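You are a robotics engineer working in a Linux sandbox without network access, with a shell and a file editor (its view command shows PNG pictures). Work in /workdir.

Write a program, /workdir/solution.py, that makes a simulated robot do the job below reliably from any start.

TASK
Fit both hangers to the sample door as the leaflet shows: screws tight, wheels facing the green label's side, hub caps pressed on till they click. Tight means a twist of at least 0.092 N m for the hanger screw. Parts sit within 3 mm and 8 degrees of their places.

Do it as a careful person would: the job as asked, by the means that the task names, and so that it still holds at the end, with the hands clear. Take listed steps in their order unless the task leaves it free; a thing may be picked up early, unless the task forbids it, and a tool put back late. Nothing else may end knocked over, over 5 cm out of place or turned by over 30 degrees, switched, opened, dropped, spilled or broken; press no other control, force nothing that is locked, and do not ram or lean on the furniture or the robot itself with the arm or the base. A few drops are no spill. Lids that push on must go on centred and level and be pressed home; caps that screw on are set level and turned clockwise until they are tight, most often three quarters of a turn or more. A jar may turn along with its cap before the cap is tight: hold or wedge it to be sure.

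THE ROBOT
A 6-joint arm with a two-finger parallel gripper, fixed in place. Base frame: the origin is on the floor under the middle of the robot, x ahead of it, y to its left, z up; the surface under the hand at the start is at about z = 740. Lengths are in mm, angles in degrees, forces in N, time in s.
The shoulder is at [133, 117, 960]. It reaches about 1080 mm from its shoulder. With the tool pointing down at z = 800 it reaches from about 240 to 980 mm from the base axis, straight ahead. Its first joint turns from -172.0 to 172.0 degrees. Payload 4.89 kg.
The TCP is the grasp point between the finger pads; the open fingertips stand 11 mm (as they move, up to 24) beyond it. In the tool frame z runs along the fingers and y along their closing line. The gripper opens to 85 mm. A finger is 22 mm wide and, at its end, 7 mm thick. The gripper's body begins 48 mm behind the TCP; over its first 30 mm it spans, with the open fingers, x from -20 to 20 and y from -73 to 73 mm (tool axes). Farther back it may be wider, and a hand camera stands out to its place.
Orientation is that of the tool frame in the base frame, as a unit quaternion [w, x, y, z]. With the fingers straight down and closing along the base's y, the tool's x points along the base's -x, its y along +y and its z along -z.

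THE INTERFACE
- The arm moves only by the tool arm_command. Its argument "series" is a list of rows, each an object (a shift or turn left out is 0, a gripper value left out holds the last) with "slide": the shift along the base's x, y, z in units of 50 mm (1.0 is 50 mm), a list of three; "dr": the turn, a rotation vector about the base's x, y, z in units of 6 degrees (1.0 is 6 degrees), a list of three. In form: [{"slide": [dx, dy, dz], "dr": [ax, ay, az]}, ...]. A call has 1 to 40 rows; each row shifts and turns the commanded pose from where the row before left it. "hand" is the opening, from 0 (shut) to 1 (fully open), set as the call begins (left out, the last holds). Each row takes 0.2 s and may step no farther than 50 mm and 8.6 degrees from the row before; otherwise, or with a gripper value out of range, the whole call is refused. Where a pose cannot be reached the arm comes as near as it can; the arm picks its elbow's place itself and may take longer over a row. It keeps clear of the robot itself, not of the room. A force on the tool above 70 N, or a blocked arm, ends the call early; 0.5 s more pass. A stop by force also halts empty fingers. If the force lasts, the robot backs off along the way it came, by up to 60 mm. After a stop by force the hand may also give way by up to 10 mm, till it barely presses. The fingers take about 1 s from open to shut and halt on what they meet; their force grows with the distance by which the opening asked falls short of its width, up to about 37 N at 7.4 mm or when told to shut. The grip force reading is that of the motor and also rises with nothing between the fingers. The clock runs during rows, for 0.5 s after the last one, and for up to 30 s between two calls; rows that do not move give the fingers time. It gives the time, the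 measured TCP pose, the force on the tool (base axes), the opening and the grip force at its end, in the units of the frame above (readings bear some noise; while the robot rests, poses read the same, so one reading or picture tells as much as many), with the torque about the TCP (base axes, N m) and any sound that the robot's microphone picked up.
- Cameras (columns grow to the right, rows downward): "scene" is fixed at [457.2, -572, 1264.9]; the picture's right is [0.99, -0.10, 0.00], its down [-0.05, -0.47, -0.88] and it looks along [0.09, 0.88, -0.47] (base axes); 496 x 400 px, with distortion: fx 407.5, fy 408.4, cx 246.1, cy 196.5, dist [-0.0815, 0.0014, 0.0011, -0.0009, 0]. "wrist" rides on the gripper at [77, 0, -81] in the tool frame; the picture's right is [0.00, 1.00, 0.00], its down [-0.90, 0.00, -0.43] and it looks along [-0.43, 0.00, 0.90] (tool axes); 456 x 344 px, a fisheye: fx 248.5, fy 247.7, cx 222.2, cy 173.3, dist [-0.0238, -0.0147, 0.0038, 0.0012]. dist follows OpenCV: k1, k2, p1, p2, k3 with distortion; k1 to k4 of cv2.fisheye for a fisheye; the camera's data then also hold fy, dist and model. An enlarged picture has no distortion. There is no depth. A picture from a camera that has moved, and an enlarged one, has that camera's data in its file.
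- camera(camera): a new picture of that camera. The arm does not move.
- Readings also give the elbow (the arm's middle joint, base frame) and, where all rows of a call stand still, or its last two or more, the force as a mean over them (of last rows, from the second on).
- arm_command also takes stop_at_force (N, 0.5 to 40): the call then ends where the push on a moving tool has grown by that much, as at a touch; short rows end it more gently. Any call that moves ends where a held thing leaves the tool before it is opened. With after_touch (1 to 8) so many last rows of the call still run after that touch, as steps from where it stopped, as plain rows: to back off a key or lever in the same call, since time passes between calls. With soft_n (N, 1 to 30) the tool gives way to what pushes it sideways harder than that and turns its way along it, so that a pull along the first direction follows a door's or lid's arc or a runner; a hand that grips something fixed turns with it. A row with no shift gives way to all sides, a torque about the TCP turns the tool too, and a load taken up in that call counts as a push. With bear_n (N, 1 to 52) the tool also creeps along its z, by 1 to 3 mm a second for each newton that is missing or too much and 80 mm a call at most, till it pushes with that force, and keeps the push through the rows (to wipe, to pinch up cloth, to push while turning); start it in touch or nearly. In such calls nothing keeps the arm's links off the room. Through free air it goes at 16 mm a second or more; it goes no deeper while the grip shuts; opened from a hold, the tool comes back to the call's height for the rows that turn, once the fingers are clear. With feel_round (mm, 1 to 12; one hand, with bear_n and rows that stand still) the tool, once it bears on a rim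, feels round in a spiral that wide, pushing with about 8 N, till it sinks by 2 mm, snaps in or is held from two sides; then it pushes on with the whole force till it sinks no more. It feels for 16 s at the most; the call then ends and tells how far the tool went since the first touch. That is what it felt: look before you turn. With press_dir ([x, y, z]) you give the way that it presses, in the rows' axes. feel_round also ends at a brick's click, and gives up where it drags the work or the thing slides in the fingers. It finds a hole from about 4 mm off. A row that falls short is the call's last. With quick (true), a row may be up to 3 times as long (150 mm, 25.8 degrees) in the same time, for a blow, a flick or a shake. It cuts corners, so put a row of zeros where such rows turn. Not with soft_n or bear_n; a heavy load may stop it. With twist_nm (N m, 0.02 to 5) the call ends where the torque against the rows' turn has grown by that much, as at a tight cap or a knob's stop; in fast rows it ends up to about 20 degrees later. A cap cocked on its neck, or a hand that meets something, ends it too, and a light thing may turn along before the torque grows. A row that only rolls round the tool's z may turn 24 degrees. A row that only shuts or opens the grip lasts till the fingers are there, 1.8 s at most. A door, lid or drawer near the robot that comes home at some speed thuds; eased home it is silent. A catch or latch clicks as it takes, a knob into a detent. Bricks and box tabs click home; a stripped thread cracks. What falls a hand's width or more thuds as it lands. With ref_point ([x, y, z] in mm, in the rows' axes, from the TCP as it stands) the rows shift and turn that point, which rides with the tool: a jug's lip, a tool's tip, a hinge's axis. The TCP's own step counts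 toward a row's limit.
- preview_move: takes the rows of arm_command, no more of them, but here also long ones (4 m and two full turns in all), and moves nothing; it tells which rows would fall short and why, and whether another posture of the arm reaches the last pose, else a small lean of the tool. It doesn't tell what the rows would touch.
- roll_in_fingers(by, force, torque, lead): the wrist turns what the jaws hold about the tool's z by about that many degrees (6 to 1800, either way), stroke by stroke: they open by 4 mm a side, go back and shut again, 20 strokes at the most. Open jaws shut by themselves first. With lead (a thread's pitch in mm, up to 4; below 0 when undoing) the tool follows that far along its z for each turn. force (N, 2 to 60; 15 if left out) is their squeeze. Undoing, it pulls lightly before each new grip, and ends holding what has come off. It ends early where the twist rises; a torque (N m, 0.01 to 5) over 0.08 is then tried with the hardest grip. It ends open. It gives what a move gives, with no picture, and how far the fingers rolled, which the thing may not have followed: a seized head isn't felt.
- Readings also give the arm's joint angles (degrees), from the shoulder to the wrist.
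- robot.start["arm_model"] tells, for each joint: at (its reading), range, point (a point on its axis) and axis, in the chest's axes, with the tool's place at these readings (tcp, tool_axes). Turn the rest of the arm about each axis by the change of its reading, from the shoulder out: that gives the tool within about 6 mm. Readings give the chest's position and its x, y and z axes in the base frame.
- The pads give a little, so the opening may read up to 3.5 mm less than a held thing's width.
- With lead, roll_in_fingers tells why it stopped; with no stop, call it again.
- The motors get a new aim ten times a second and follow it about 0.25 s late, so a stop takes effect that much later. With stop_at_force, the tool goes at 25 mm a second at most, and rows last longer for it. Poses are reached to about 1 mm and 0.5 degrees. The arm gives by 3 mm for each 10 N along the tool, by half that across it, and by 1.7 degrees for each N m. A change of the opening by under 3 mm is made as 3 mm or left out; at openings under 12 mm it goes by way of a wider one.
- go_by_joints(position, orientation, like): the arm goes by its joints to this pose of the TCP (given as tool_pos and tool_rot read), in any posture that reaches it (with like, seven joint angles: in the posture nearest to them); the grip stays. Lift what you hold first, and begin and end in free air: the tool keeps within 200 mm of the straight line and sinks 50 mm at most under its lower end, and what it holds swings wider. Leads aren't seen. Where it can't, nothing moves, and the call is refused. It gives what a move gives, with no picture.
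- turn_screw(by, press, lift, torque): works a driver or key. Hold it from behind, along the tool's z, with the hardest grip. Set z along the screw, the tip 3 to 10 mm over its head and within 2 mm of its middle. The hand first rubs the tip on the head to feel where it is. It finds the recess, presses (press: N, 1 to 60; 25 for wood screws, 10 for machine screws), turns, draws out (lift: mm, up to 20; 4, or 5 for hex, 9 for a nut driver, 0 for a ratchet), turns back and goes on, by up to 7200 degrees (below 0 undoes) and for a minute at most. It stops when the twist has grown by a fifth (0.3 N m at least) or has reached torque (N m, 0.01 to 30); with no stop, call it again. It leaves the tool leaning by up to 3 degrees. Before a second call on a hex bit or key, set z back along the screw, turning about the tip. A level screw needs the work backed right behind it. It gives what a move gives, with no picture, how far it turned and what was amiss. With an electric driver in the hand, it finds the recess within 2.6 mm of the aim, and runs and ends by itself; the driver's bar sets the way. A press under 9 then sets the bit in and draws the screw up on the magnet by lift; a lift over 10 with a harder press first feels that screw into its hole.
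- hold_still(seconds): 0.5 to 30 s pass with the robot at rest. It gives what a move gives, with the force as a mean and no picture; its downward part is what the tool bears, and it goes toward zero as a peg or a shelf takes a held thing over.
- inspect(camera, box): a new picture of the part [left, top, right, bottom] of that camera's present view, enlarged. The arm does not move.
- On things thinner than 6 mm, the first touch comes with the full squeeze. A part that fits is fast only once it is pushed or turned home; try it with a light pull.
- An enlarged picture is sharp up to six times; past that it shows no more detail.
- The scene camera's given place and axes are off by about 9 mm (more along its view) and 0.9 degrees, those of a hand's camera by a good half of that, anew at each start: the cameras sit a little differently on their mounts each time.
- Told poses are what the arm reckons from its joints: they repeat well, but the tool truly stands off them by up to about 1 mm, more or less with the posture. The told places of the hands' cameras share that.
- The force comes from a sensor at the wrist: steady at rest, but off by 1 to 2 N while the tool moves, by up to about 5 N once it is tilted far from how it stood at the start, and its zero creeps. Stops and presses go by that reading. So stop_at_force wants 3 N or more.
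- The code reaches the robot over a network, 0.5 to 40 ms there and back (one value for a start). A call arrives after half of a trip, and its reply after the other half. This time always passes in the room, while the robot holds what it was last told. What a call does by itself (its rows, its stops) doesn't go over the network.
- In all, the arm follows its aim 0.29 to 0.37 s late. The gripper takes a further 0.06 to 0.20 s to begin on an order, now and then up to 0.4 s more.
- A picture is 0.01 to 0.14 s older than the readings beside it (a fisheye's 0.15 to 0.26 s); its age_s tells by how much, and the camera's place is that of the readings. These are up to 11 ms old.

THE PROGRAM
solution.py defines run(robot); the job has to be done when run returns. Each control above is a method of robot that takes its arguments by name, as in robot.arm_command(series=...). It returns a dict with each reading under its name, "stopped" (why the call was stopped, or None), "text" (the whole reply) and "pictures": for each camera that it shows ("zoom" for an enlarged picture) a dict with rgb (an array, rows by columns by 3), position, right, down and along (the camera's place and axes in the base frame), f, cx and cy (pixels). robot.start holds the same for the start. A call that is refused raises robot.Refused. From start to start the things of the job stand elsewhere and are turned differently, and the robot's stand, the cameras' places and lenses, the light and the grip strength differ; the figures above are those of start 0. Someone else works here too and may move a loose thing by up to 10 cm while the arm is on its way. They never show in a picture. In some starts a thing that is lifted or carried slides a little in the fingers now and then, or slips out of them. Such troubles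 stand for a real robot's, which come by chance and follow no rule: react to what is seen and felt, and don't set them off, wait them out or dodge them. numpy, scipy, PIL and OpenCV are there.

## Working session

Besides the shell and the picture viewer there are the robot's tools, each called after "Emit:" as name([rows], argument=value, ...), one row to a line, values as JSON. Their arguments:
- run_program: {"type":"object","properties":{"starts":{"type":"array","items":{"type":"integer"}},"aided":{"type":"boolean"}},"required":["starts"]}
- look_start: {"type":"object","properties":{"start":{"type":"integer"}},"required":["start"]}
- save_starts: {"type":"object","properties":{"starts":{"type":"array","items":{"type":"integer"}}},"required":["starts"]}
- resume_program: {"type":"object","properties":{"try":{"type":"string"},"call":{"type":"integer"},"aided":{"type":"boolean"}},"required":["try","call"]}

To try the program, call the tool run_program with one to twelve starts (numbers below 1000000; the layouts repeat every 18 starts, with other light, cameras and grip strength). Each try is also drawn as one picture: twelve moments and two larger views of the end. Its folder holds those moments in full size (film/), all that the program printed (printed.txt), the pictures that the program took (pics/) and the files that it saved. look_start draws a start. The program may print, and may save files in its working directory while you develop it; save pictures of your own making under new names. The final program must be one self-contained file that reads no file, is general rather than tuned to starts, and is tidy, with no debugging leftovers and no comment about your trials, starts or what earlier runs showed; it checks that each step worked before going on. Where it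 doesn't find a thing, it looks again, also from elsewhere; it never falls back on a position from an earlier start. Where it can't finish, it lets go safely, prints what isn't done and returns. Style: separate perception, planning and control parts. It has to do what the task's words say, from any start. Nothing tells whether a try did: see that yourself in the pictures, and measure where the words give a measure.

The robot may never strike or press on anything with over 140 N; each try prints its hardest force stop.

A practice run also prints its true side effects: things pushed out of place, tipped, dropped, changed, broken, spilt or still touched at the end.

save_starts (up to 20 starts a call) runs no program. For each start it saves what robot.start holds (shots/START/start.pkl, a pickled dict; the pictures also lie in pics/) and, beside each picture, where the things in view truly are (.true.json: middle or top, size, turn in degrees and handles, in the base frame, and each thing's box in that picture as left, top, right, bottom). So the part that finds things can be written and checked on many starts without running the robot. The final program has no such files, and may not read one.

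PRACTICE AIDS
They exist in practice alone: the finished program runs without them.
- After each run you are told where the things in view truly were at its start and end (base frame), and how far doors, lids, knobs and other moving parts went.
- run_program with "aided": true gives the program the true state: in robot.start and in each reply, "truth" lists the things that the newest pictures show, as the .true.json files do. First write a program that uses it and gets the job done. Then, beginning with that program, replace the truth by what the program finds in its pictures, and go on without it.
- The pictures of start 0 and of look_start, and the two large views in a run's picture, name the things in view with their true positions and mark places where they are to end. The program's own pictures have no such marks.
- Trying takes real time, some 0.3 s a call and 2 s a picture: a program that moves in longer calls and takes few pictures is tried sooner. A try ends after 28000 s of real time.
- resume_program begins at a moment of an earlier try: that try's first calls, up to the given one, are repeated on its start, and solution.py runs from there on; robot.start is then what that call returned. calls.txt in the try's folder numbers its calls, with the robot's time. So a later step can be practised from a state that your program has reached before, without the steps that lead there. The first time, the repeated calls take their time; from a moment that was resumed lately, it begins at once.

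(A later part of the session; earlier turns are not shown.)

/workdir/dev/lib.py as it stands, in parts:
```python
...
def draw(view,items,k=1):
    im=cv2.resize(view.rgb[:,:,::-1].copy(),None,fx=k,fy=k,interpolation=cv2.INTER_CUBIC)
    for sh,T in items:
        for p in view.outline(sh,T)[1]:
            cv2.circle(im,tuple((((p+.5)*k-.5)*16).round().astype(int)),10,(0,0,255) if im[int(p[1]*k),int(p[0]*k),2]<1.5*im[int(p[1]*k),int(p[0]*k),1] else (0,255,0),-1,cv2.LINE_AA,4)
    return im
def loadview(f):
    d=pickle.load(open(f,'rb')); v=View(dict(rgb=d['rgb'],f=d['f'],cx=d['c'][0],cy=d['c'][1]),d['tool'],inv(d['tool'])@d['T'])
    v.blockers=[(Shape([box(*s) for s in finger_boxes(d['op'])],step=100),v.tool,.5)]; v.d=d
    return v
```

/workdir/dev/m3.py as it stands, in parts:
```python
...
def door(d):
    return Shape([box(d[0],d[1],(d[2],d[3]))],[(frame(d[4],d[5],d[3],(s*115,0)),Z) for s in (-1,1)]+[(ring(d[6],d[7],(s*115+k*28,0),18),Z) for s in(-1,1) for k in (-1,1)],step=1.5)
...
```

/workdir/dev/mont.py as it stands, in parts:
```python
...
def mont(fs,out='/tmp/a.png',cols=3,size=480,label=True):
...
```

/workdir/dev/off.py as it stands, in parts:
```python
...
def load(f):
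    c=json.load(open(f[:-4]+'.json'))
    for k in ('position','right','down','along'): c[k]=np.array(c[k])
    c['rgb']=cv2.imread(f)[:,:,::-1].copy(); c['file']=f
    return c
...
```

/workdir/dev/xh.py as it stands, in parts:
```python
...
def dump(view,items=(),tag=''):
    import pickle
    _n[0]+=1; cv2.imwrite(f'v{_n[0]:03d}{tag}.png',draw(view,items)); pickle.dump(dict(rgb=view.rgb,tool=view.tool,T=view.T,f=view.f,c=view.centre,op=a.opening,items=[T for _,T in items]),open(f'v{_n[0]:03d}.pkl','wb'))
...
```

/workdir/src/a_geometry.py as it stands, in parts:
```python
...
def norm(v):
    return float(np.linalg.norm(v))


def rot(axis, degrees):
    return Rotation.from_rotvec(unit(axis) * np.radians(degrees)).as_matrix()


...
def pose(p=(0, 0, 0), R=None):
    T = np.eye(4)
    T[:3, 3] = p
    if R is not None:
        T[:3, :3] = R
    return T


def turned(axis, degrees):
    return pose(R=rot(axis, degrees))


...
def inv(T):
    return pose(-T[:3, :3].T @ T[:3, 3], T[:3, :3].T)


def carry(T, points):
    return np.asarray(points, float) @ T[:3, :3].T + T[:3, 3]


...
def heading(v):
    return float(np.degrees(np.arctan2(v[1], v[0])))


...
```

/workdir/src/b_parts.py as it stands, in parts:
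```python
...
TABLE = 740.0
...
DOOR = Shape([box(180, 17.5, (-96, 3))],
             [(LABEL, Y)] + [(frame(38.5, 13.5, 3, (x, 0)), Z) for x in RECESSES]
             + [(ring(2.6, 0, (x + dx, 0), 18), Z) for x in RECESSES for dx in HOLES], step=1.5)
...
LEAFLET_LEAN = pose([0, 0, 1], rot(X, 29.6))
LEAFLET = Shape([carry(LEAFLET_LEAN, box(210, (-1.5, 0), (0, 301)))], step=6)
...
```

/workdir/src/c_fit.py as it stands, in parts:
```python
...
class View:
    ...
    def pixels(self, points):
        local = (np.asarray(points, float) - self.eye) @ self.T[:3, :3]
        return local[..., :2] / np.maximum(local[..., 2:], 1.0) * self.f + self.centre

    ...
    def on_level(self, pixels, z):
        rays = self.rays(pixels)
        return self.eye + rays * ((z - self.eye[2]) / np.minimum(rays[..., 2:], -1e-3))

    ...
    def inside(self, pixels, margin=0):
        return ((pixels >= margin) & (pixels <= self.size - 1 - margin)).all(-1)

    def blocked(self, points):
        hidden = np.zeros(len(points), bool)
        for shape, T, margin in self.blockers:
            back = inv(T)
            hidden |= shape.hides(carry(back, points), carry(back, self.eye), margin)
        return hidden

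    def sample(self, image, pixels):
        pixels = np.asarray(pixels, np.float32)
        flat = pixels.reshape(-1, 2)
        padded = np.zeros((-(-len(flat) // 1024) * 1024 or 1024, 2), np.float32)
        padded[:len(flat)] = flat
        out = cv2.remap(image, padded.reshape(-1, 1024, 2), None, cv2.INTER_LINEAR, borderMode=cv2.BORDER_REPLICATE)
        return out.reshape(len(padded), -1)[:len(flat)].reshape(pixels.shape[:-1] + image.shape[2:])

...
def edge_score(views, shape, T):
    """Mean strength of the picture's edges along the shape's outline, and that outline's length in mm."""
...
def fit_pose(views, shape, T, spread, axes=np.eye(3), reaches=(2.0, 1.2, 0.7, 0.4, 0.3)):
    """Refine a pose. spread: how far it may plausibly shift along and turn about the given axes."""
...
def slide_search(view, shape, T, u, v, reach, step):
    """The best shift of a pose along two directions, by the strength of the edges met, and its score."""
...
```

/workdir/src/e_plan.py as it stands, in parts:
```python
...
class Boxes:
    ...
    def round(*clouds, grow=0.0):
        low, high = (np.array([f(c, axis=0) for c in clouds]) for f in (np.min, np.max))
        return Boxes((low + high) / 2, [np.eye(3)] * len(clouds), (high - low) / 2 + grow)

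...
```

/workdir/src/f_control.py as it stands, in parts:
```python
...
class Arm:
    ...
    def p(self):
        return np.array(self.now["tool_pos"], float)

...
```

```bash
cd /workdir; cat dev/mk2.sh dev/dh.py dev/x17.py dev/lib.py dev/vm.py dev/m4.py
```

```text
#!/bin/bash
cd /workdir; cat src/*.py dev/dh.py dev/$1 > solution.py
np.set_printoptions(precision=2,suppress=True,linewidth=170)
import pickle,time
def draw(view,items):
    im=view.rgb[:,:,::-1].copy()
    for sh,T in items:
        for p in view.outline(sh,T)[1]: cv2.circle(im,tuple((p*16).round().astype(int)),8,(0,255,0) if sh is CAP else (0,0,255),-1,cv2.LINE_AA,4)
    return im
NC=[0]; TAG=['']
class Count:
    def __init__(s,r): s.r=r; s.start=r.start
    def __getattr__(s,k):
        def f(**kw): NC[0]+=1; return getattr(s.r,k)(**kw)
        return f
_lb=Eye.look_box
def _look_box(self,*a,**k):
    v=_lb(self,*a,**k); v.n=NC[0]
    pickle.dump(dict(rgb=v.rgb,tool=v.tool,T=v.T,f=v.f,c=v.centre,op=self.arm.opening,tag=TAG[0]),open(f'v{NC[0]:04d}.pkl','wb')); return v
Eye.look_box=_look_box
def seek(g):
    for az in (15,-25,50):
        if not g.travel(turned(Z,az)@pose([470,0,1110],rot(Y,-20)@DOWN)): continue
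        for col in (222,335,110):
            TAG[0]='w'
            for guess in green_labels(g.eye.look_box(np.array([col,150]),85),TABLE):
                TAG[0]='d'; D=find_door(g.eye.look(carry(guess,[0,0,-40]),230),TABLE)
                if D is not None: return D
def run(robot):
    g=Rig(Count(robot)); a=g.arm; P=g.planner
    P.things['unknown']=Boxes.round(box((330,1500),1500,(TABLE,TABLE+275)))
    a.go(pose([*a.p[:2],max(a.p[2],1110)],a.T[:3,:3])); D=seek(g); np.save('door.npy',D)
    P.things['walls']=Boxes.round(box(2000,(-900,-430),2000),box((540,900),2000,2000)).at(D); TAG[0]='o'
    for x in (180,-200,-600):
        c=carry(D,[x,-180,-100])
        if g.face(c,1,620,D[:3,:3]@[0,.5,1],('unknown',)): g.eye.look(c,420)
    TAG[0]='t'
    for x,y in ((-400,110),(-130,110),(130,110),(380,110),(380,-130),(130,-130),(-130,-130),(-400,-130)):
        c=carry(D,[x,y,-100])
        if g.face(c,1,400,D[:3,:3]@[0,np.sign(y)*.1,1],('unknown',)): g.eye.look(c,175)
import glob,os,sys,json,pickle
for _f in sorted(glob.glob('/workdir/src/*.py')): exec(compile(open(_f).read(),_f,'exec'))
from mont import mont
np.set_printoptions(precision=2,suppress=True,linewidth=170)
def loadpic(f):
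    c=json.load(open(f[:-4]+'.json'))
    for k in ('position','right','down','along'): c[k]=np.array(c[k])
    c['rgb']=cv2.imread(f)[:,:,::-1].copy(); c['file']=f
    return c
def draw(view,items,k=1):
    im=cv2.resize(view.rgb[:,:,::-1].copy(),None,fx=k,fy=k,interpolation=cv2.INTER_CUBIC)
    for sh,T in items:
        for p in view.outline(sh,T)[1]:
            cv2.circle(im,tuple((((p+.5)*k-.5)*16).round().astype(int)),10,(0,0,255) if im[int(p[1]*k),int(p[0]*k),2]<1.5*im[int(p[1]*k),int(p[0]*k),1] else (0,255,0),-1,cv2.LINE_AA,4)
    return im
def loadview(f):
    d=pickle.load(open(f,'rb')); v=View(dict(rgb=d['rgb'],f=d['f'],cx=d['c'][0],cy=d['c'][1]),d['tool'],inv(d['tool'])@d['T'])
    v.blockers=[(Shape([box(*s) for s in finger_boxes(d['op'])],step=100),v.tool,.5)]; v.d=d
    return v
"vm.py COLS SIZE pkl... -> /tmp/a.png"
from lib import *
ims=[]
for f in sys.argv[3:]:
    v=loadview(f); im=v.rgb[:,:,::-1].copy(); cv2.putText(im,os.path.basename(f)[1:-4]+' '+str(v.d.get('tag','')),(3,16),0,.55,(0,255,255),1); ims.append(im)
mont(ims,cols=int(sys.argv[1]),size=int(sys.argv[2]))
from lib import *
D=pickle.load(open('/workdir/runs/013_start2/cal.pkl','rb'))
C=small_pose([3.11,-2.466,4.534,-0.683,-0.065,-0.441]); DOOR=pose([585.95,209.9,840.85],rot(Z,90.06))
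sh=Shape([box(180,17.5,(-200,3))],[(frame(38.5,13.5,3,(s*115,0)),Z) for s in (-1,1)]+[(ring(2.6,0,(s*115+k*28,0),18),Z) for s in(-1,1) for k in (-1,1)],step=1.5)
MR=Rotation.from_matrix([T[:3,:3].T@c[:3,:3] for T,c,*_ in D]).mean().as_matrix()
vs=[]
for T,c,rgb,f,ce,tag in D:
    v=View(dict(rgb=rgb,position=c[:3,3],right=c[:3,0],down=c[:3,1],along=c[:3,2],f=f,cx=ce[0],cy=ce[1]),C); v.tool=pose(T[:3,3],c[:3,:3]@MR.T); v.tag=tag
    v.blockers=[(Shape([box(*s) for s in finger_boxes(85)],step=100),v.tool,2)]
    t=fit_pose([v],sh,DOOR,[2,2,2,.3,.3,.3]); v.m=match_edges(v,sh,t,.35); vs.append(v)
for mode in (0,1):
    def cam(v,x): return (v.told if mode==0 else v.tool@pose([76.9,0,-81.4],MR))@small_pose(x[:6])
    def res(x):
        out=[]
        for v in vs: v.T=cam(v,x); out.append(edge_misfit(v,DOOR@small_pose(x[6:]),v.m)*np.sqrt(v.m[3]))
        return np.concatenate(out)
    s=least_squares(res,np.r_[3.1,-2.4,4.5,-.68,-.06,-.44,np.zeros(6)],loss='cauchy',f_scale=.15); r=res(s.x)
    print(mode,s.x,np.median(abs(r)),(DOOR@small_pose(s.x[6:]))[:3,3])
    offs=[]
    for v in vs:
        T=DOOR@small_pose(s.x[6:]); t=fit_pose([v],sh,T,[2,2,0,0,0,0],v.T[:3,:3],(.6,.3)); offs.append(v.T[:3,:3].T@(t-T)[:3,3])
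    print(np.array(offs)[:,:2].T)
print([ (v.told[:3,3]-(v.tool@pose([76.9,0,-81.4]))[:3,3]).round(1).tolist() for v in vs])
```

```bash
cd /workdir && cat dev/xh.py dev/x8.py dev/x9.py dev/x11.py dev/x12.py dev/x13.py
```

```text
np.set_printoptions(precision=2,suppress=True,linewidth=170)
def draw(view,items,k=1):
    im=view.rgb[:,:,::-1].copy()
    for sh,T in items:
        for p in view.outline(sh,T)[1]: cv2.circle(im,tuple((p*16).round().astype(int)),8,(0,255,0) if sh is CAP else (0,0,255),-1,cv2.LINE_AA,4)
    return im
_n=[0]
def dump(view,items=(),tag=''):
    import pickle
    _n[0]+=1; cv2.imwrite(f'v{_n[0]:03d}{tag}.png',draw(view,items)); pickle.dump(dict(rgb=view.rgb,tool=view.tool,T=view.T,f=view.f,c=view.centre,op=a.opening,items=[T for _,T in items]),open(f'v{_n[0]:03d}.pkl','wb'))
def show(tag='',ref=None):
    r=a.now
    extra=[l for l in r['text'].split('\n') if l.split(':')[0] not in ('time','tool_pos','tool_rot','contact_force','torque','opening','gripper_force','joint angles','elbow','chest position','chest axes',"joints allow a turn about the tool's z of",'mean force')]
    print(f'[{NC[0]}]',tag,a.p if ref is None else (a.p-ref[:3,3],turn_vector(a.T@inv(ref))),'F',a.force,'op',r['opening'],r['gripper_force'],r['stopped'] or '',extra or '',a.sounds or '',flush=True); a.sounds=[]
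NC=[0]
class Count:
    def __init__(s,r): s.r=r; s.start=r.start
    def __getattr__(s,k):
        def f(**kw): NC[0]+=1; return getattr(s.r,k)(**kw)
        return f
DOORT=pose([584.88,209.75,841.72],rot(Z,90.03)); TZ=740.0
HELD=[None]
def setup(robot,n0=0):
    import pickle
    global a,e,P,R0
    NC[0]=n0; R0=robot=Count(robot)
    s=pickle.load(open('/workdir/shots/2/start.pkl','rb'))
    class F: start=s
    e=Eye(Arm(F),s); a=e.arm=Arm(robot); a.resting=False
    e.mount=pose([76.9,0,-81.4],e.told[:3,:3])@small_pose([3.28,-2.43,5.15,-0.63,-0.10,-0.21])
    P=Planner(Kinematics(s),TZ)
    P.things['door']=Boxes.round(box(180,17.5,(-102,3)),box((110,140),50,(-102,-60)),box((-140,-110),50,(-102,-60))).at(DOORT)
    P.things['driver']=Boxes.round(box(53,35,(0,70)),box(25,25,(70,226)),grow=3).at(pose([750,-76,TZ],rot(Z,-105)))
    P.things['leaflet']=Boxes.round(box(215,(0,200),(0,290))).at(pose([864,293,TZ],rot(Z,-76))@pose([0,-100,0],rot(X,-20)))
    P.things['block']=Boxes.round(box(50,20,(0,20))).at(pose([520,-60,TZ],rot(Z,-90)))
    P.things['p1']=Boxes.round(box(30,30,(0,30))).at(pose([509,154,TZ])); P.things['p2']=Boxes.round(box(30,30,(0,30))).at(pose([670,418,TZ]))
def body():
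    b=hand_boxes(a.opening)
    return b if HELD[0] is None else b+Boxes.round(*HELD[0][0].solids).at(HELD[0][1])
def travel(T,without=()):
    legs=next(P.routes(a.T,T,body(),without),None)
    if legs is None: raise Setback(f'no route {P.clearance([a.T,T],body(),without)} {P.kinematics.joints(np.array([a.T,T]))}')
    rows=[]
    for leg in legs:
        L=list(leg[:-1:3])+[leg[-1]]
        rows+=[r for A,B in zip(L,L[1:]) for r in a.rows(A,B,32)]+[{}]
    if a.send(rows) or norm(a.p-T[:3,3])>3: show('TRAVEL',T); raise Setback('travel')
def locate(shape,T,R,spread=(3,3,.2,.3,.3,6),dist=170,tag='',search=5):
    c=carry(T,shape.middle); travel(e.aimed(c,dist,R)); v=e.look(c,shape.radius+8)
    if search: T,s=slide_search(v,shape,T,X,Y,search,.5)
    T=fit_pose([v],shape,T,spread); dump(v,[(shape,T)],tag); print('located',T[:3,3],turn_vector(T),np.array(edge_score([v],shape,T))); return T
def inhand(shape,G,spread=(1,.3,0,1.5,4,1.5),tag='hand'):
    v=e.look(carry(a.T@G,shape.middle),shape.radius+6); W=v.tool; ray=unit(carry(W@G,shape.middle)-v.eye); ac=unit(np.cross(W[:3,1],ray))
    T=fit_pose([v],shape,W@G,spread,np.c_[ac,np.cross(ray,ac),ray]); dump(v,[(shape,T)],tag); G2=inv(W)@T
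    print('inhand shift',carry(G2,shape.middle)-carry(G,shape.middle),'turn',turn_vector(G2@inv(G)),np.array(edge_score([v],shape,T))); return G2
def lean(az,tilt,flip=False):
    "tool leaning toward azimuth az; camera on the upper side unless flip"
    return rot(Z,az)@rot(Y,tilt)@DOWN@rot(Z,180 if flip else 0)
def lying(p,az):
    "screw with middle p, head toward az"
    return pose([p[0],p[1],TZ+3.35],rot(Z,az)@rot(Y,82))@pose([0,0,6])
def find_screw(p,R=DOWN):
    c=np.array([*p,TZ+3]); travel(e.aimed(c,170,R)); v=e.look(c,20)
    T,s=max((slide_search(v,SCREW,lying(p,az),X,Y,5,.5) for az in range(0,360,8)),key=lambda r:r[1])
    T=fit_pose([v],SCREW,T,(3,3,.1,.3,.3,8)); dump(v,[(SCREW,T)]); print('screw',T[:3,3],heading(T[:3,2]),np.array(edge_score([v],SCREW,T))); return T
def grasp(centre,az,tilt,flip,width,low,flat=11):
    R=lean(az,tilt,flip); h=centre[2]-low; t=np.radians(max(tilt,.01))
    inset=flat if tilt==0 else min(5,h*(1/np.tan(t)-np.tan(t))/2)
    corner=np.array([11 if flip else -11,0,finger_reach(width)])
    return pose(np.r_[centre[:2],low]+inset*(rot(Z,az)@X)-R@corner,R)
def truth(name):
    t=R0.camera(camera='wrist').get('truth')
    if t: print([{k:x.get(k) for k in ('centre','yaw','tilt')} for x in (t['things'] if isinstance(t,dict) else t) if name in x['name']])
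def pick(shape,T,W,opening,without=(),feel=False):
    a.set_opening(opening); travel(shifted(W,[0,0,25]),without); U=shifted(W,[0,0,3]); a.go(U,step=8); a.settle(U,-Z)
    if feel:
        a.touch(-Z,6,step=1); show('table',W); a.shift([0,0,1])
    else: a.shift([0,0,-3])
    a.set_opening(0); show('grip',W); G=inv(a.T)@T
    m=carry(G,shape.middle); G=shifted(G,[0,-m[1],0]); a.shift([0,0,25],step=5); HELD[0]=shape,G
    return G
def snap(p,r,items=(),tag=''):
    v=e.look(np.array(p,float),r); dump(v,items,tag); return v
def fitted():
    for k in (115,-115): P.things[f'b{k}']=Boxes.round(*BRACKET.solids).at(DOORT@pose([k,0,0]))
POSTR=pose(R=np.c_[-X,Z,Y])
def plan(shape,T,centre,width,opening,goal,azs,tilts,spins,low=1.2,pref=45):
    best=None
    for tilt in tilts:
      for flip in (False,True):
        Ws=np.array([grasp(centre,az,tilt,flip,width,TZ+low) for az in azs]); c1=P.clearance(Ws,hand_boxes(opening),table_margin=5); s1=P.kinematics.slack(P.kinematics.joints(Ws))
        i=np.argmax(np.minimum(c1,5)+np.minimum(s1,60)/30); W=Ws[i]; TT=T
        if len(azs)>1: TT=pose(T[:3,3],rot(Z,azs[i]-90))
        G=inv(W)@TT; Wp=goal@inv(G); c2=P.clearance([Wp],hand_boxes(opening)+hand_boxes(width))[0]; sl=P.kinematics.slack(P.kinematics.joints(Wp[None]))[0]
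        print(tilt,flip,round(c1[i],1),round(c2,1),round(s1[i]),round(sl),end='; ')
        sc=min(c1[i],c2,2)-abs(tilt-pref)/10-3*flip
        if best is None or sc>best[0]: best=sc,W,TT
    print(); return best[1:]
def run(robot):
    setup(robot)
    for p,yaw,k,gy in (([620,513,TZ],-60,115,90),([555,429,TZ],4,-115,90)):
        a.set_opening(40)
        T=locate(BRACKET,pose(p,rot(Z,yaw)),DOWN,(3,3,0,0,0,6))
        yaw=heading(T[:3,0])
        W=grasp(carry(T,[0,0,18]),yaw+gy,0,False,26 if gy else 15,TZ+8)
        G=pick(BRACKET,T,W,38 if gy else 28); inhand(BRACKET,G)
        goal=min((DOOR@pose([k,0,0],rot(Z,s)) for s in (0,180)),key=lambda g:abs(P.kinematics.joints((g@inv(G))[None])[0,5]))
        travel(shifted(goal@inv(G),[0,0,15])); inhand(BRACKET,G)
        if k<0: G=shifted(G,[1.2,0,0])
        for i in range(4):
            W=goal@inv(G)
            U=shifted(W,[0,0,6]); a.go(U); a.settle(U,-Z,G[:3,3]); show('settled',U)
            a.touch(-Z,9); show('down',W)
            v=e.look(goal[:3,3],45); S=v.tool@G; low=a.p[2]-W[2,3]<1
            S[2,3]=goal[2,3]+(0 if low else 3); v.blockers.append((Shape([box(180,17.5,(-50,3))]),DOOR,-.6)); S=slide_search(v,BRACKET,S,X,Y,3,.2)[0]; S=fit_pose([v],BRACKET,S,(2,2,0,0,0,2),reaches=(.6,.4,.3)); dump(v,[(BRACKET,S)]); print('seen',S[:3,3]-goal[:3,3],turn_vector(S@inv(goal)),np.array(edge_score([v],BRACKET,S)))
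            if low: break
            G=inv(v.tool)@S
            a.shift([0,0,3])
        a.set_opening(38); a.shift([0,0,50]); HELD[0]=None
        P.things[f'b{k}']=Boxes.round(*BRACKET.solids).at(goal)
        locate(BRACKET,goal,DOWN,(2,2,2,2,2,2),search=0); print(goal[:3,3]); truth('bracket'); show('done')
def fitted():
    for k in (115,-115): P.things[f'b{k}']=Boxes.round(*BRACKET.solids).at(DOOR@pose([k,0,0]))
def screw_in(p,hx,flipfirst=False):
    a.set_opening(17); T=find_screw(p,DOWN if p[0]<600 else rot(Z,90)@DOWN); az=heading(T[:3,2]); head=carry(T,[0,0,1.45]); hole=DOOR@pose([hx,0,3+16]); best=None
    for tilt in (54,48,40,0):
      for flip in (False,True):
        W=grasp(head,az,tilt,flip,9.2,TZ+.7,18.5); c=P.clearance([W],hand_boxes(17),table_margin=5)[0]
        print(tilt,flip,round(c,1),end='; ')
        if c<1.5: continue
        G=inv(W)@T
        for s in range(0,360,15):
            Wp=hole@turned(Z,s)@inv(G); c2=P.clearance([Wp,shifted(Wp,[0,0,-4])],hand_boxes(17)+hand_boxes(9)).min(); sl=P.kinematics.slack(P.kinematics.joints(np.array([W,Wp]))).min()
            sc=min(c2,6)+min(sl,30)/30+tilt/30
            if best is None or sc>best[0]: best=sc,W,s,tilt,flip,c,c2,sl
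    print(best[2:]); W,s=best[1:3]
    G=pick(SCREW,T,W,17,feel=True); inhand(SCREW,G,(.5,.3,0,1,8,1))
    Wp=hole@turned(Z,s)@inv(G); travel(shifted(Wp,[0,0,12])); G=inhand(SCREW,G,(.5,.3,0,1,8,1)); Wp=hole@turned(Z,s)@inv(G)
    U=shifted(Wp,[0,0,2]); a.go(U); a.settle(U,-Z,carry(G,[0,0,-16])); show('settled',U); c=hole[:3,3]-[0,0,8]; br=(BRACKET,DOOR@pose([np.sign(hx)*115,0,0]))
    snap(c,18,[(SCREW,a.T@G),br])
    a.touch(-Z,12); show('in',Wp); snap(c,18,[(SCREW,a.T@G),br])
    a.set_opening(17); show('open'); HELD[0]=None; snap(c,18)
    a.shift(-a.T[:3,2]*40,step=8); snap(c,18); truth('screw'); show('done')
    P.things[f's{hx}']=Boxes.round(box(6,6,(3,21))).at(DOOR@pose([hx,0,0]))
def run(robot):
    setup(robot,199); fitted()
    for p,hx in (([669,181],-143),): screw_in(p,hx)
    a.set_opening(85)
    for yaw,tilt,z,d in ((-15,0,966,200),(-15,-40,900,300),(75,-40,900,300),(-15,-50,830,200)):
        c=np.array([749.5,-76,z]); travel(e.aimed(c,d,rot(Z,yaw)@rot(Y,tilt)@DOWN)); snap(c,50 if d==200 else 100)
    show('end')
def run(robot):
    setup(robot,262); fitted(); show('start')
    W=pose([749.5,-75.7,951.1],rot(Z,-15)@DOWN); D=pose([750.05,-76.19,745.5],rot(Z,165)); G=inv(W)@D
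    del P.things['driver']; P.things['tb']=Boxes.round(box(53,35,(0,70))).at(pose([750,-76,TZ],rot(Z,-105)))
    HELD[0]=DRIVER,G
    U=shifted(W,[0,0,64.5+8]); travel(U); a.settle(U,-Z,G[:3,3]); show('over',U); snap([750,-76,810],20,[(DRIVER,a.T@G)])
    a.touch(-Z,80,force=5,step=3); show('in',W); print(a.now['torque'])
    a.set_opening(85); HELD[0]=None; a.shift([0,0,60]); truth('driver')
    P.things['driver']=Boxes.round(box(25,25,(70,226)),grow=3).at(pose([750,-76,TZ],rot(Z,-105)))
    for name,p,yaw,k in (('p2',[670,418],43,115),('p1',[509,154],47,-115)):
        a.set_opening(32); del P.things[name]
        c=np.array([*p,TZ+8]); travel(e.aimed(c,200,rot(Z,90)@DOWN)); v=e.look(c,45)
        T,s=max((slide_search(v,POST,pose([*p,TZ],rot(Z,az))@pose([0,17,0]),X,Y,5,.5) for az in range(0,360,6)),key=lambda r:r[1])
        T=fit_pose([v],POST,T,(3,3,0,0,0,8)); dump(v,[(POST,T)]); print('post',T[:3,3],heading(T[:3,1]),np.array(edge_score([v],POST,T)))
        goal=DOOR@pose([k,-4,47])@POSTR; best=None
        for tilt in (30,38,45,52,60):
            for flip in (False,True):
                W=grasp(carry(T,[0,-3,4]),heading(T[:3,1]),tilt,flip,19,TZ+1.2); G=inv(W)@T
                Wp=goal@inv(G); c1=P.clearance([W],hand_boxes(30),table_margin=5)[0]; c2=P.clearance([Wp],hand_boxes(30)+hand_boxes(19))[0]
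                sl=P.kinematics.slack(P.kinematics.joints(np.array([W,Wp]))); print(tilt,flip,round(c1,1),round(c2,1),sl)
                sc=min(c1,c2,5)-abs(tilt-45)/10-3*flip
                if best is None or sc>best[0]: best=sc,W
        G=pick(POST,T,best[1],30); inhand(POST,G,(.5,.3,0,1,4,1))
        W=goal@inv(G); travel(shifted(W,[0,0,24+8])); inhand(POST,G,(.5,.3,0,1,4,1))
        U=shifted(W,[0,0,24+2]); a.go(U); a.settle(U,-Z,carry(G,[0,-44,4])); show('settled',U); br=(BRACKET,DOOR@pose([k,0,0]))
        snap(carry(goal,[0,-10,4]),35,[(POST,a.T@G),br])
        for i in range(3):
            a.touch(-Z,a.p[2]-W[2,3]+2,force=4+4*i); show('in',W); print(a.now['torque'])
        snap(carry(goal,[0,-10,4]),35,[(POST,a.T@G),br])
        a.set_opening(30); HELD[0]=None; a.shift(-a.T[:3,2]*45,step=8); snap(carry(goal,[0,-10,4]),35,[(POST,goal),br]); truth('post'); show('done')
        P.things[name]=Boxes.round(*POST.solids).at(goal)
def plan(shape,T,centre,width,opening,goal,azs,tilts,spins,low=1.2,pref=45):
    best=None
    for tilt in tilts:
      for flip in (False,True):
        Ws=np.array([grasp(centre,az,tilt,flip,width,TZ+low) for az in azs]); c1=P.clearance(Ws,hand_boxes(opening),table_margin=5); s1=P.kinematics.slack(P.kinematics.joints(Ws))
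        i=np.argmax(np.minimum(c1,5)+np.minimum(s1,60)/30); W=Ws[i]; TT=T
        if len(azs)>1: TT=pose(T[:3,3],rot(Z,azs[i]-90))
        G=inv(W)@TT; Wp=goal@inv(G); c2=P.clearance([Wp],hand_boxes(opening)+hand_boxes(width))[0]; sl=P.kinematics.slack(P.kinematics.joints(Wp[None]))[0]
        print(tilt,flip,round(c1[i],1),round(c2,1),round(s1[i]),round(sl),end='; ')
        sc=min(c1[i],c2,2)-abs(tilt-pref)/10-3*flip
        if best is None or sc>best[0]: best=sc,W,TT
    print(); return best[1:]
def run(robot):
    setup(robot,316); fitted(); show('start')
    P.things['p2']=Boxes.round(*POST.solids).at(DOOR@pose([115,-4,47])@POSTR)
    for name,p,yaw,k in (('p1',[509,154],47,-115),):
        a.set_opening(30); del P.things[name]
        c=np.array([*p,TZ+8]); travel(e.aimed(c,200,rot(Z,90)@DOWN)); v=e.look(c,45)
        T,s=max((slide_search(v,POST,pose([*p,TZ],rot(Z,az))@pose([0,17,0]),X,Y,5,.5) for az in range(0,360,6)),key=lambda r:r[1])
        T=fit_pose([v],POST,T,(3,3,0,0,0,8))
        goal=DOOR@pose([k,-4,47])@POSTR
        W,T=plan(POST,T,carry(T,[0,-3,4]),19,30,goal,[heading(T[:3,1])],(38,45,52),0)
        G=pick(POST,T,W,30)
        W=goal@inv(G); travel(shifted(W,[0,0,24+8])); inhand(POST,G,(.5,.3,0,1,4,1))
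        U=shifted(W,[0,0,24+2]); a.go(U); a.settle(U,-Z,carry(G,[0,-44,4])); show('settled',U); br=(BRACKET,DOOR@pose([k,0,0]))
        for i in range(2):
            a.touch(-Z,a.p[2]-W[2,3]+2,force=6+4*i); show('in',W); print(a.now['torque'])
        a.set_opening(30); HELD[0]=None; a.shift(-a.T[:3,2]*45,step=8); snap(carry(goal,[0,-10,4]),35,[(POST,goal),br]); truth('post'); show('done')
        P.things[name]=Boxes.round(*POST.solids).at(goal)
    IN=-DOOR[:3,1]
    for p,k in (([405,-31],-115),([626,236],115)):
        a.set_opening(46); post=DOOR@pose([k,-4,47])@POSTR
        T=locate(WHEEL,pose([*p,TZ]),DOWN if p[0]<600 else rot(Z,90)@DOWN,(3,3,0,0,0,0),200)
        goal=post@pose([0,0,12.3])
        W,T=plan(WHEEL,T,carry(T,[0,0,5]),34,46,goal,range(0,360,15),(30,38,45),0,pref=38)
        G=pick(WHEEL,T,W,46); inhand(WHEEL,G,(.5,.3,0,1,4,1))
        W=goal@inv(G); travel(shifted(W,-IN*(18+10))); inhand(WHEEL,G,(.5,.3,0,1,4,1))
        U=shifted(W,-IN*(18+2)); a.go(U); a.settle(U,IN,G[:3,3]); show('settled',U); snap(goal[:3,3],25,[(WHEEL,a.T@G),(POST,post)])
        for i in range(2):
            a.touch(IN,(W[:3,3]-a.p)@IN+2,force=4+3*i); show('in',W); print(a.now['torque'])
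        snap(goal[:3,3],25,[(WHEEL,a.T@G),(POST,post)])
        a.set_opening(46); HELD[0]=None; a.shift(-a.T[:3,2]*35,step=8); snap(goal[:3,3],25,[(WHEEL,goal),(POST,post)]); truth('wheel'); show('done')
        P.things[f'w{k}']=Boxes.round(*WHEEL.solids).at(goal)
def run(robot):
    setup(robot,385); fitted(); show('start'); del P.things['p1']
    for k in (115,-115): P.things[f'p{k}']=Boxes.round(*POST.solids).at(DOOR@pose([k,-4,47])@POSTR)
    del P.things['p2']
    IN=-DOOR[:3,1]; k=-115; post=DOOR@pose([k,-4,47])@POSTR
    P.things[f'w{k}']=Boxes.round(*WHEEL.solids).at(post@pose([0,0,12.3]))
    for p in ([513,31],):
        a.set_opening(26)
        T=locate(CAP,pose([*p,TZ]),DOWN,(3,3,0,0,0,0),200)
        goal=post@pose([0,0,22.5])
        W,T=plan(CAP,T,carry(T,[0,0,6]),16,26,goal,range(0,360,15),(30,38,45),0,low=2,pref=38)
        G=pick(CAP,T,W,26); inhand(CAP,G,(.5,.3,0,1,4,1))
        W=goal@inv(G); travel(shifted(W,-IN*(8+25))); snap(goal[:3,3],25,[(CAP,a.T@G),(POST,post)])
        U=shifted(W,-IN*(8+3)); a.go(U); a.settle(U,IN,G[:3,3]); show('settled',U); snap(goal[:3,3],25,[(CAP,a.T@G),(POST,post)])
        for f in (3,3,5,8,12,16,20):
            a.touch(IN,(W[:3,3]-a.p)@IN+3,force=f); show(f'in {f}',W); print(a.now['torque']); snap(goal[:3,3],25,[(CAP,a.T@G)]); truth('cap')
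        a.set_opening(26); HELD[0]=None; a.shift(-a.T[:3,2]*35,step=8); snap(goal[:3,3],25,[(CAP,goal),(POST,post)]); truth('cap'); truth('wheel'); show('done')
```

View /workdir/start0/pics/000_scene.png

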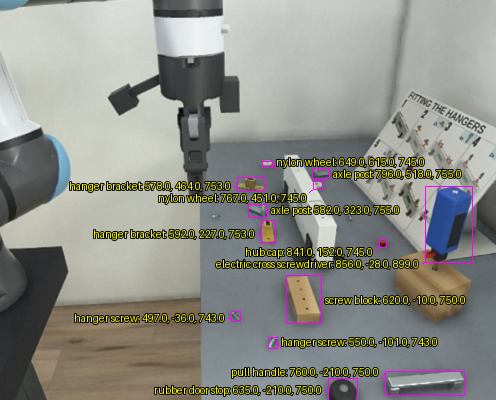

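```bash
cd /workdir/dev && python vm.py 4 400 ../runs/038_start0/v*.pkl && ls ../runs/038_start0/ && cat mont.py
```

```text
calls.txt
door.npy
film
film.png
pics
printed.txt
solution.py
v0005.pkl
v0006.pkl
v0010.pkl
v0014.pkl
v0018.pkl
v0022.pkl
v0026.pkl
v0030.pkl
v0034.pkl
v0038.pkl
v0042.pkl
v0046.pkl
v0050.pkl
import cv2,numpy as np,sys,glob,os
def mont(fs,out='/tmp/a.png',cols=3,size=480,label=True):
    ims=[]
    for f in fs:
        i=cv2.imread(f) if isinstance(f,str) else f
        s=size/max(i.shape[:2]); i=cv2.resize(i,None,fx=s,fy=s,interpolation=cv2.INTER_AREA if s<1 else cv2.INTER_CUBIC)
        c=np.zeros((size,size,3),np.uint8); c[:i.shape[0],:i.shape[1]]=i[:size,:size]
        if isinstance(f,str) and label: cv2.putText(c,os.path.basename(f)[:-4],(3,14),0,0.5,(0,255,255),1)
        ims.append(c)
    while len(ims)%cols: ims.append(np.zeros_like(ims[0]))
    cv2.imwrite(out,np.vstack([np.hstack(ims[i:i+cols]) for i in range(0,len(ims),cols)]))
if __name__=='__main__':
    mont(sys.argv[3:],cols=int(sys.argv[1]),size=int(sys.argv[2]))
```

View /tmp/a.png

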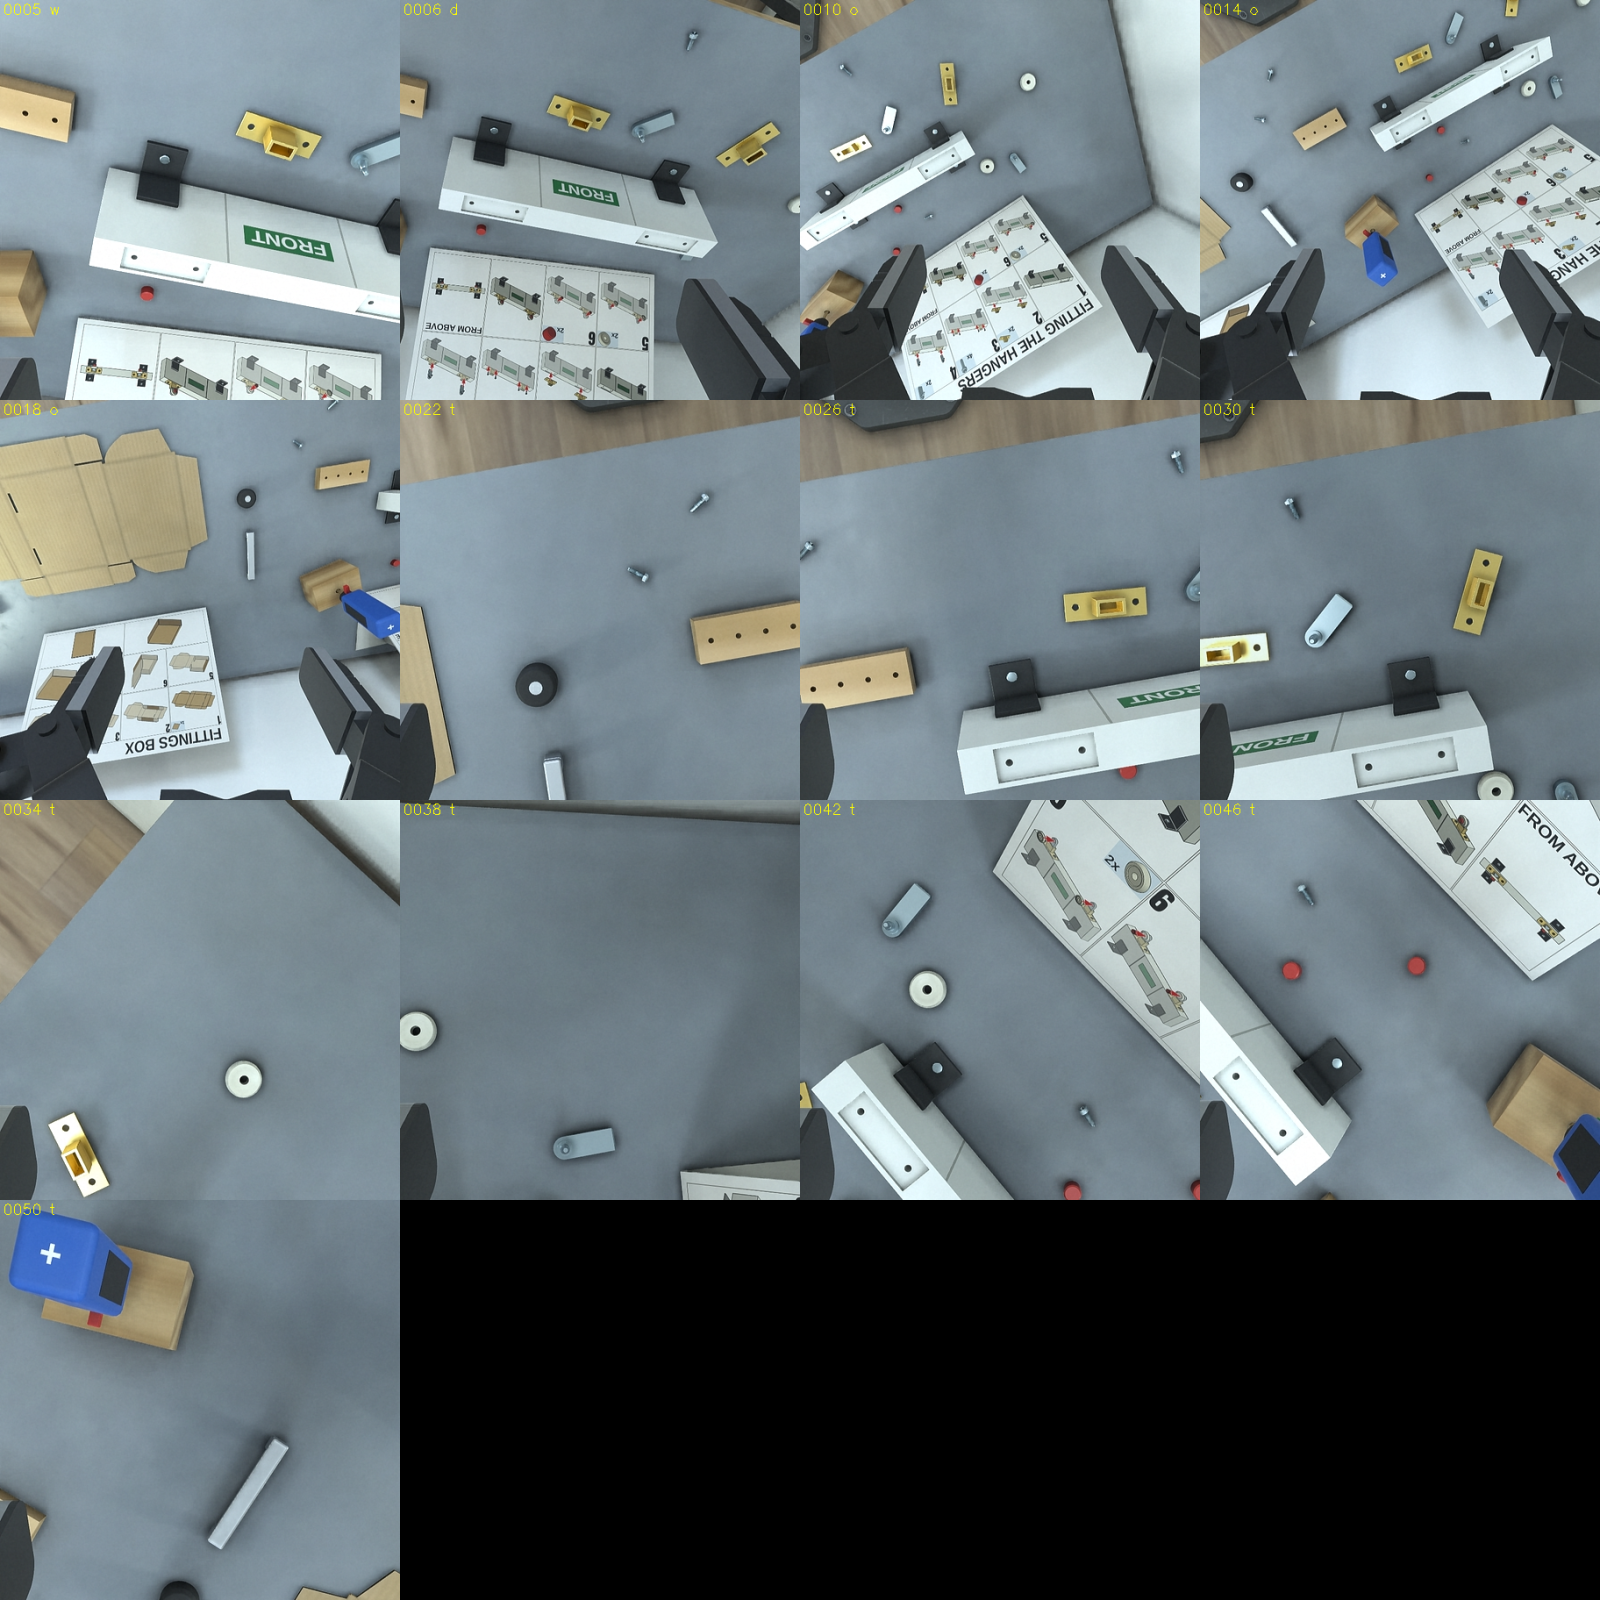

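```bash
cd /workdir/dev && python -c "
import cv2; print(cv2.__version__); print(cv2.createLineSegmentDetector())"
cat >> lib.py <<'EOF'
def survey(s):
    d=glob.glob(f'/workdir/runs/03[789]_start{s}'); d=[x for x in sorted(d) if os.path.exists(x+'/door.npy')][-1]
    return np.load(d+'/door.npy'),[loadview(f) for f in sorted(glob.glob(d+'/v*.pkl'))]
EOF
cat >> ../src/d_scene.py <<'EOF'


def straight_edges(view, z):
    """The ends of the straight edges in a view, taken as lying at that height."""
    grey = cv2.cvtColor(view.rgb, cv2.COLOR_RGB2GRAY)
    lines = cv2.createLineSegmentDetector().detect(grey)[0]
    return np.zeros((0, 2, 3)) if lines is None else view.on_level(lines.reshape(-1, 2, 2), z)


def brighter_inside(views, T):
    """How much brighter the margin of a leaflet at this pose is than what lies round it."""
    across, up = np.linspace(-200, 200, 21), np.linspace(10, 290, 15)
    rims = [np.vstack([np.c_[across, 0 * across, 0 * across + d]] + [np.c_[0 * up + s * (210 - d), 0 * up, up] for s in (-1, 1)]) for d in (5, -7)]
    steps = []
    for view in views:
        inner, outer = (carry(T @ LEAFLET_LEAN, rim) for rim in rims)
        seen = view.inside(view.pixels(inner), 4) & view.inside(view.pixels(outer), 4) & ~view.blocked(inner) & ~view.blocked(outer)
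        inner, outer = (view.sample(view.rgb, view.pixels(p[seen])).mean(1) + 25 for p in (inner, outer))
        steps += list(np.log(inner / outer))
    return np.mean(np.array(steps) > 0.15) if len(steps) > 15 else 0.0


def find_leaflets(views, table):
    """The poses of the leaflets that stand in these views."""
    guesses = []
    for view in views:
        for a, b in straight_edges(view, table + 1):
            if norm(b - a) > 100 and norm(a[:2]) < 1400:
                T = pose([*(a + b)[:2] / 2, table], rot(Z, heading(b - a)))
                T = T if T[:3, 1] @ T[:3, 3] < 0 else T @ turned(Z, 180)
                guesses.append(slide_search(view, LEAFLET, T, T[:3, 0], T[:3, 1], (max(220 - norm(b - a) / 2, 0), 0), 3)[0])
    rated = []
    for T in sorted(guesses, key=lambda T: -brighter_inside(views, T))[:12]:
        T = fit_pose(views, LEAFLET, T, (15, 10, 0, 0, 0, 3), T[:3, :3], (8, 5, 3))
        score, length = edge_score(views, LEAFLET, T)
        rated.append((score * brighter_inside(views, T) * min(1, length / 600), T))
    found = []
    for score, T in sorted(rated, key=lambda r: -r[0]):
        if score > 0.3 and all(norm(T[:3, 3] - other[:3, 3]) > 300 for other in found):
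            found.append(T)
    return found, [round(r[0],2) for r in sorted(rated, key=lambda r: -r[0])]
EOF
cat > l1.py <<'EOF'
from lib import *
import time
ims=[]
for s in range(18):
    D,vs=survey(s); ov=[v for v in vs if v.d['tag']=='o']
    for v in ov: v.blockers.append((DOOR,D,2))
    t=time.time(); L,sc=find_leaflets(ov,TABLE)
    print(s,len(ov),[(carry(inv(D),T[:3,3])[:2].round(),round(heading((inv(D)@T)[:3,0]))) for T in L],np.array(sc),round(time.time()-t,1))
    ims+=[draw(v,[(LEAFLET,T) for T in L]) for v in ov]
pickle.dump(ims,open('/tmp/ims.pkl','wb'))
EOF
python l1.py
```

```text
4.12.0
< cv2.LineSegmentDetector 0x7f630c458c10>
0 3 [(array([-798., -204.]), 0), (array([  24., -220.]), 5), (array([ 581., -125.]), 90)] [0.71 0.59 0.45 0.38 0.3  0.29 0.27 0.24 0.24 0.19 0.18 0.17] 0.7
1 3 [(array([ 112., -126.]), 16), (array([-799., -175.]), -1)] [0.48 0.47 0.44 0.23 0.2  0.19 0.17 0.14 0.12 0.09 0.09 0.  ] 0.5
2 3 [(array([-799., -193.]), 0), (array([  63., -189.]), 13), (array([589., -58.]), 90)] [0.85 0.72 0.72 0.48 0.38 0.3  0.17 0.17 0.13 0.12 0.11 0.06] 0.6
3 3 [(array([ 101., -160.]), 5), (array([-786., -194.]), 0)] [0.57 0.57 0.52 0.35 0.26 0.15 0.11 0.1  0.1  0.1  0.09 0.06] 0.6
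4 3 [(array([ -20., -156.]), -3), (array([-788., -181.]), 0), (array([ 586., -227.]), 90)] [0.77 0.77 0.77 0.72 0.71 0.32 0.32 0.21 0.16 0.14 0.11 0.09] 0.6
5 3 [(array([ -32., -202.]), 3), (array([-801., -187.]), 0), (array([ 573., -248.]), 90)] [0.57 0.56 0.53 0.33 0.24 0.23 0.19 0.15 0.15 0.11 0.07 0.06] 0.5
6 3 [(array([  96., -179.]), 9), (array([-800., -183.]), 2)] [0.47 0.47 0.36 0.29 0.25 0.25 0.24 0.23 0.22 0.19 0.17 0.11] 0.7
7 3 [(array([-795., -196.]), -1), (array([ -32., -227.]), -5), (array([589., -86.]), 91)] [0.74 0.71 0.71 0.37 0.34 0.23 0.17 0.17 0.12 0.11 0.08 0.07] 0.7
8 3 [(array([ -86., -177.]), 15), (array([-799., -196.]), 1)] [0.72 0.72 0.71 0.7  0.67 0.5  0.28 0.24 0.24 0.24 0.17 0.14] 0.8
9 3 [(array([-793., -175.]), -1), (array([ -43., -169.]), 13), (array([ 581., -272.]), 89)] [0.71 0.68 0.45 0.3  0.3  0.28 0.18 0.18 0.17 0.16 0.15 0.11] 0.6
10 3 [(array([ 148., -138.]), -6)] [0.75 0.75 0.25 0.24 0.24 0.23 0.19 0.18 0.16 0.16 0.08 0.07] 0.7
11 3 [(array([ 123., -201.]), 6), (array([-372., -466.]), 0)] [0.71 0.71 0.34 0.3  0.27 0.26 0.25 0.21 0.19 0.17 0.17 0.08] 0.7
12 3 [(array([-792., -189.]), 0), (array([   7., -183.]), 13)] [0.87 0.87 0.86 0.75 0.69 0.68 0.53 0.39 0.29 0.29 0.24 0.24] 0.7
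13 3 [(array([ 158., -182.]), -7), (array([-799., -187.]), 0)] [0.54 0.53 0.36 0.28 0.19 0.16 0.16 0.14 0.14 0.12 0.12 0.04] 0.6
14 3 [(array([-792., -199.]), 0)] [0.75 0.28 0.26 0.25 0.2  0.16 0.12 0.11 0.1  0.09 0.07 0.05] 0.7
15 3 [(array([ 184., -148.]), -12), (array([ 573., -111.]), 90)] [0.37 0.37 0.36 0.29 0.26 0.23 0.23 0.22 0.2  0.19 0.19 0.17] 0.7
16 3 [(array([ 108., -198.]), -4), (array([-802., -180.]), -1)] [0.78 0.7  0.55 0.46 0.41 0.28 0.27 0.24 0.16 0.14 0.13 0.09] 0.6
17 3 [(array([  73., -211.]), 0), (array([580., -86.]), 91)] [0.56 0.56 0.35 0.21 0.2  0.17 0.17 0.14 0.14 0.12 0.08 0.07] 0.6
```

```bash
cd /workdir/dev && python -c "
from lib import *
ims=pickle.load(open('/tmp/ims.pkl','rb'))
mont([ims[3*s+k] for s in (14,15,1,11) for k in range(3)],cols=4,size=380)"
```

```text
(no output)
```

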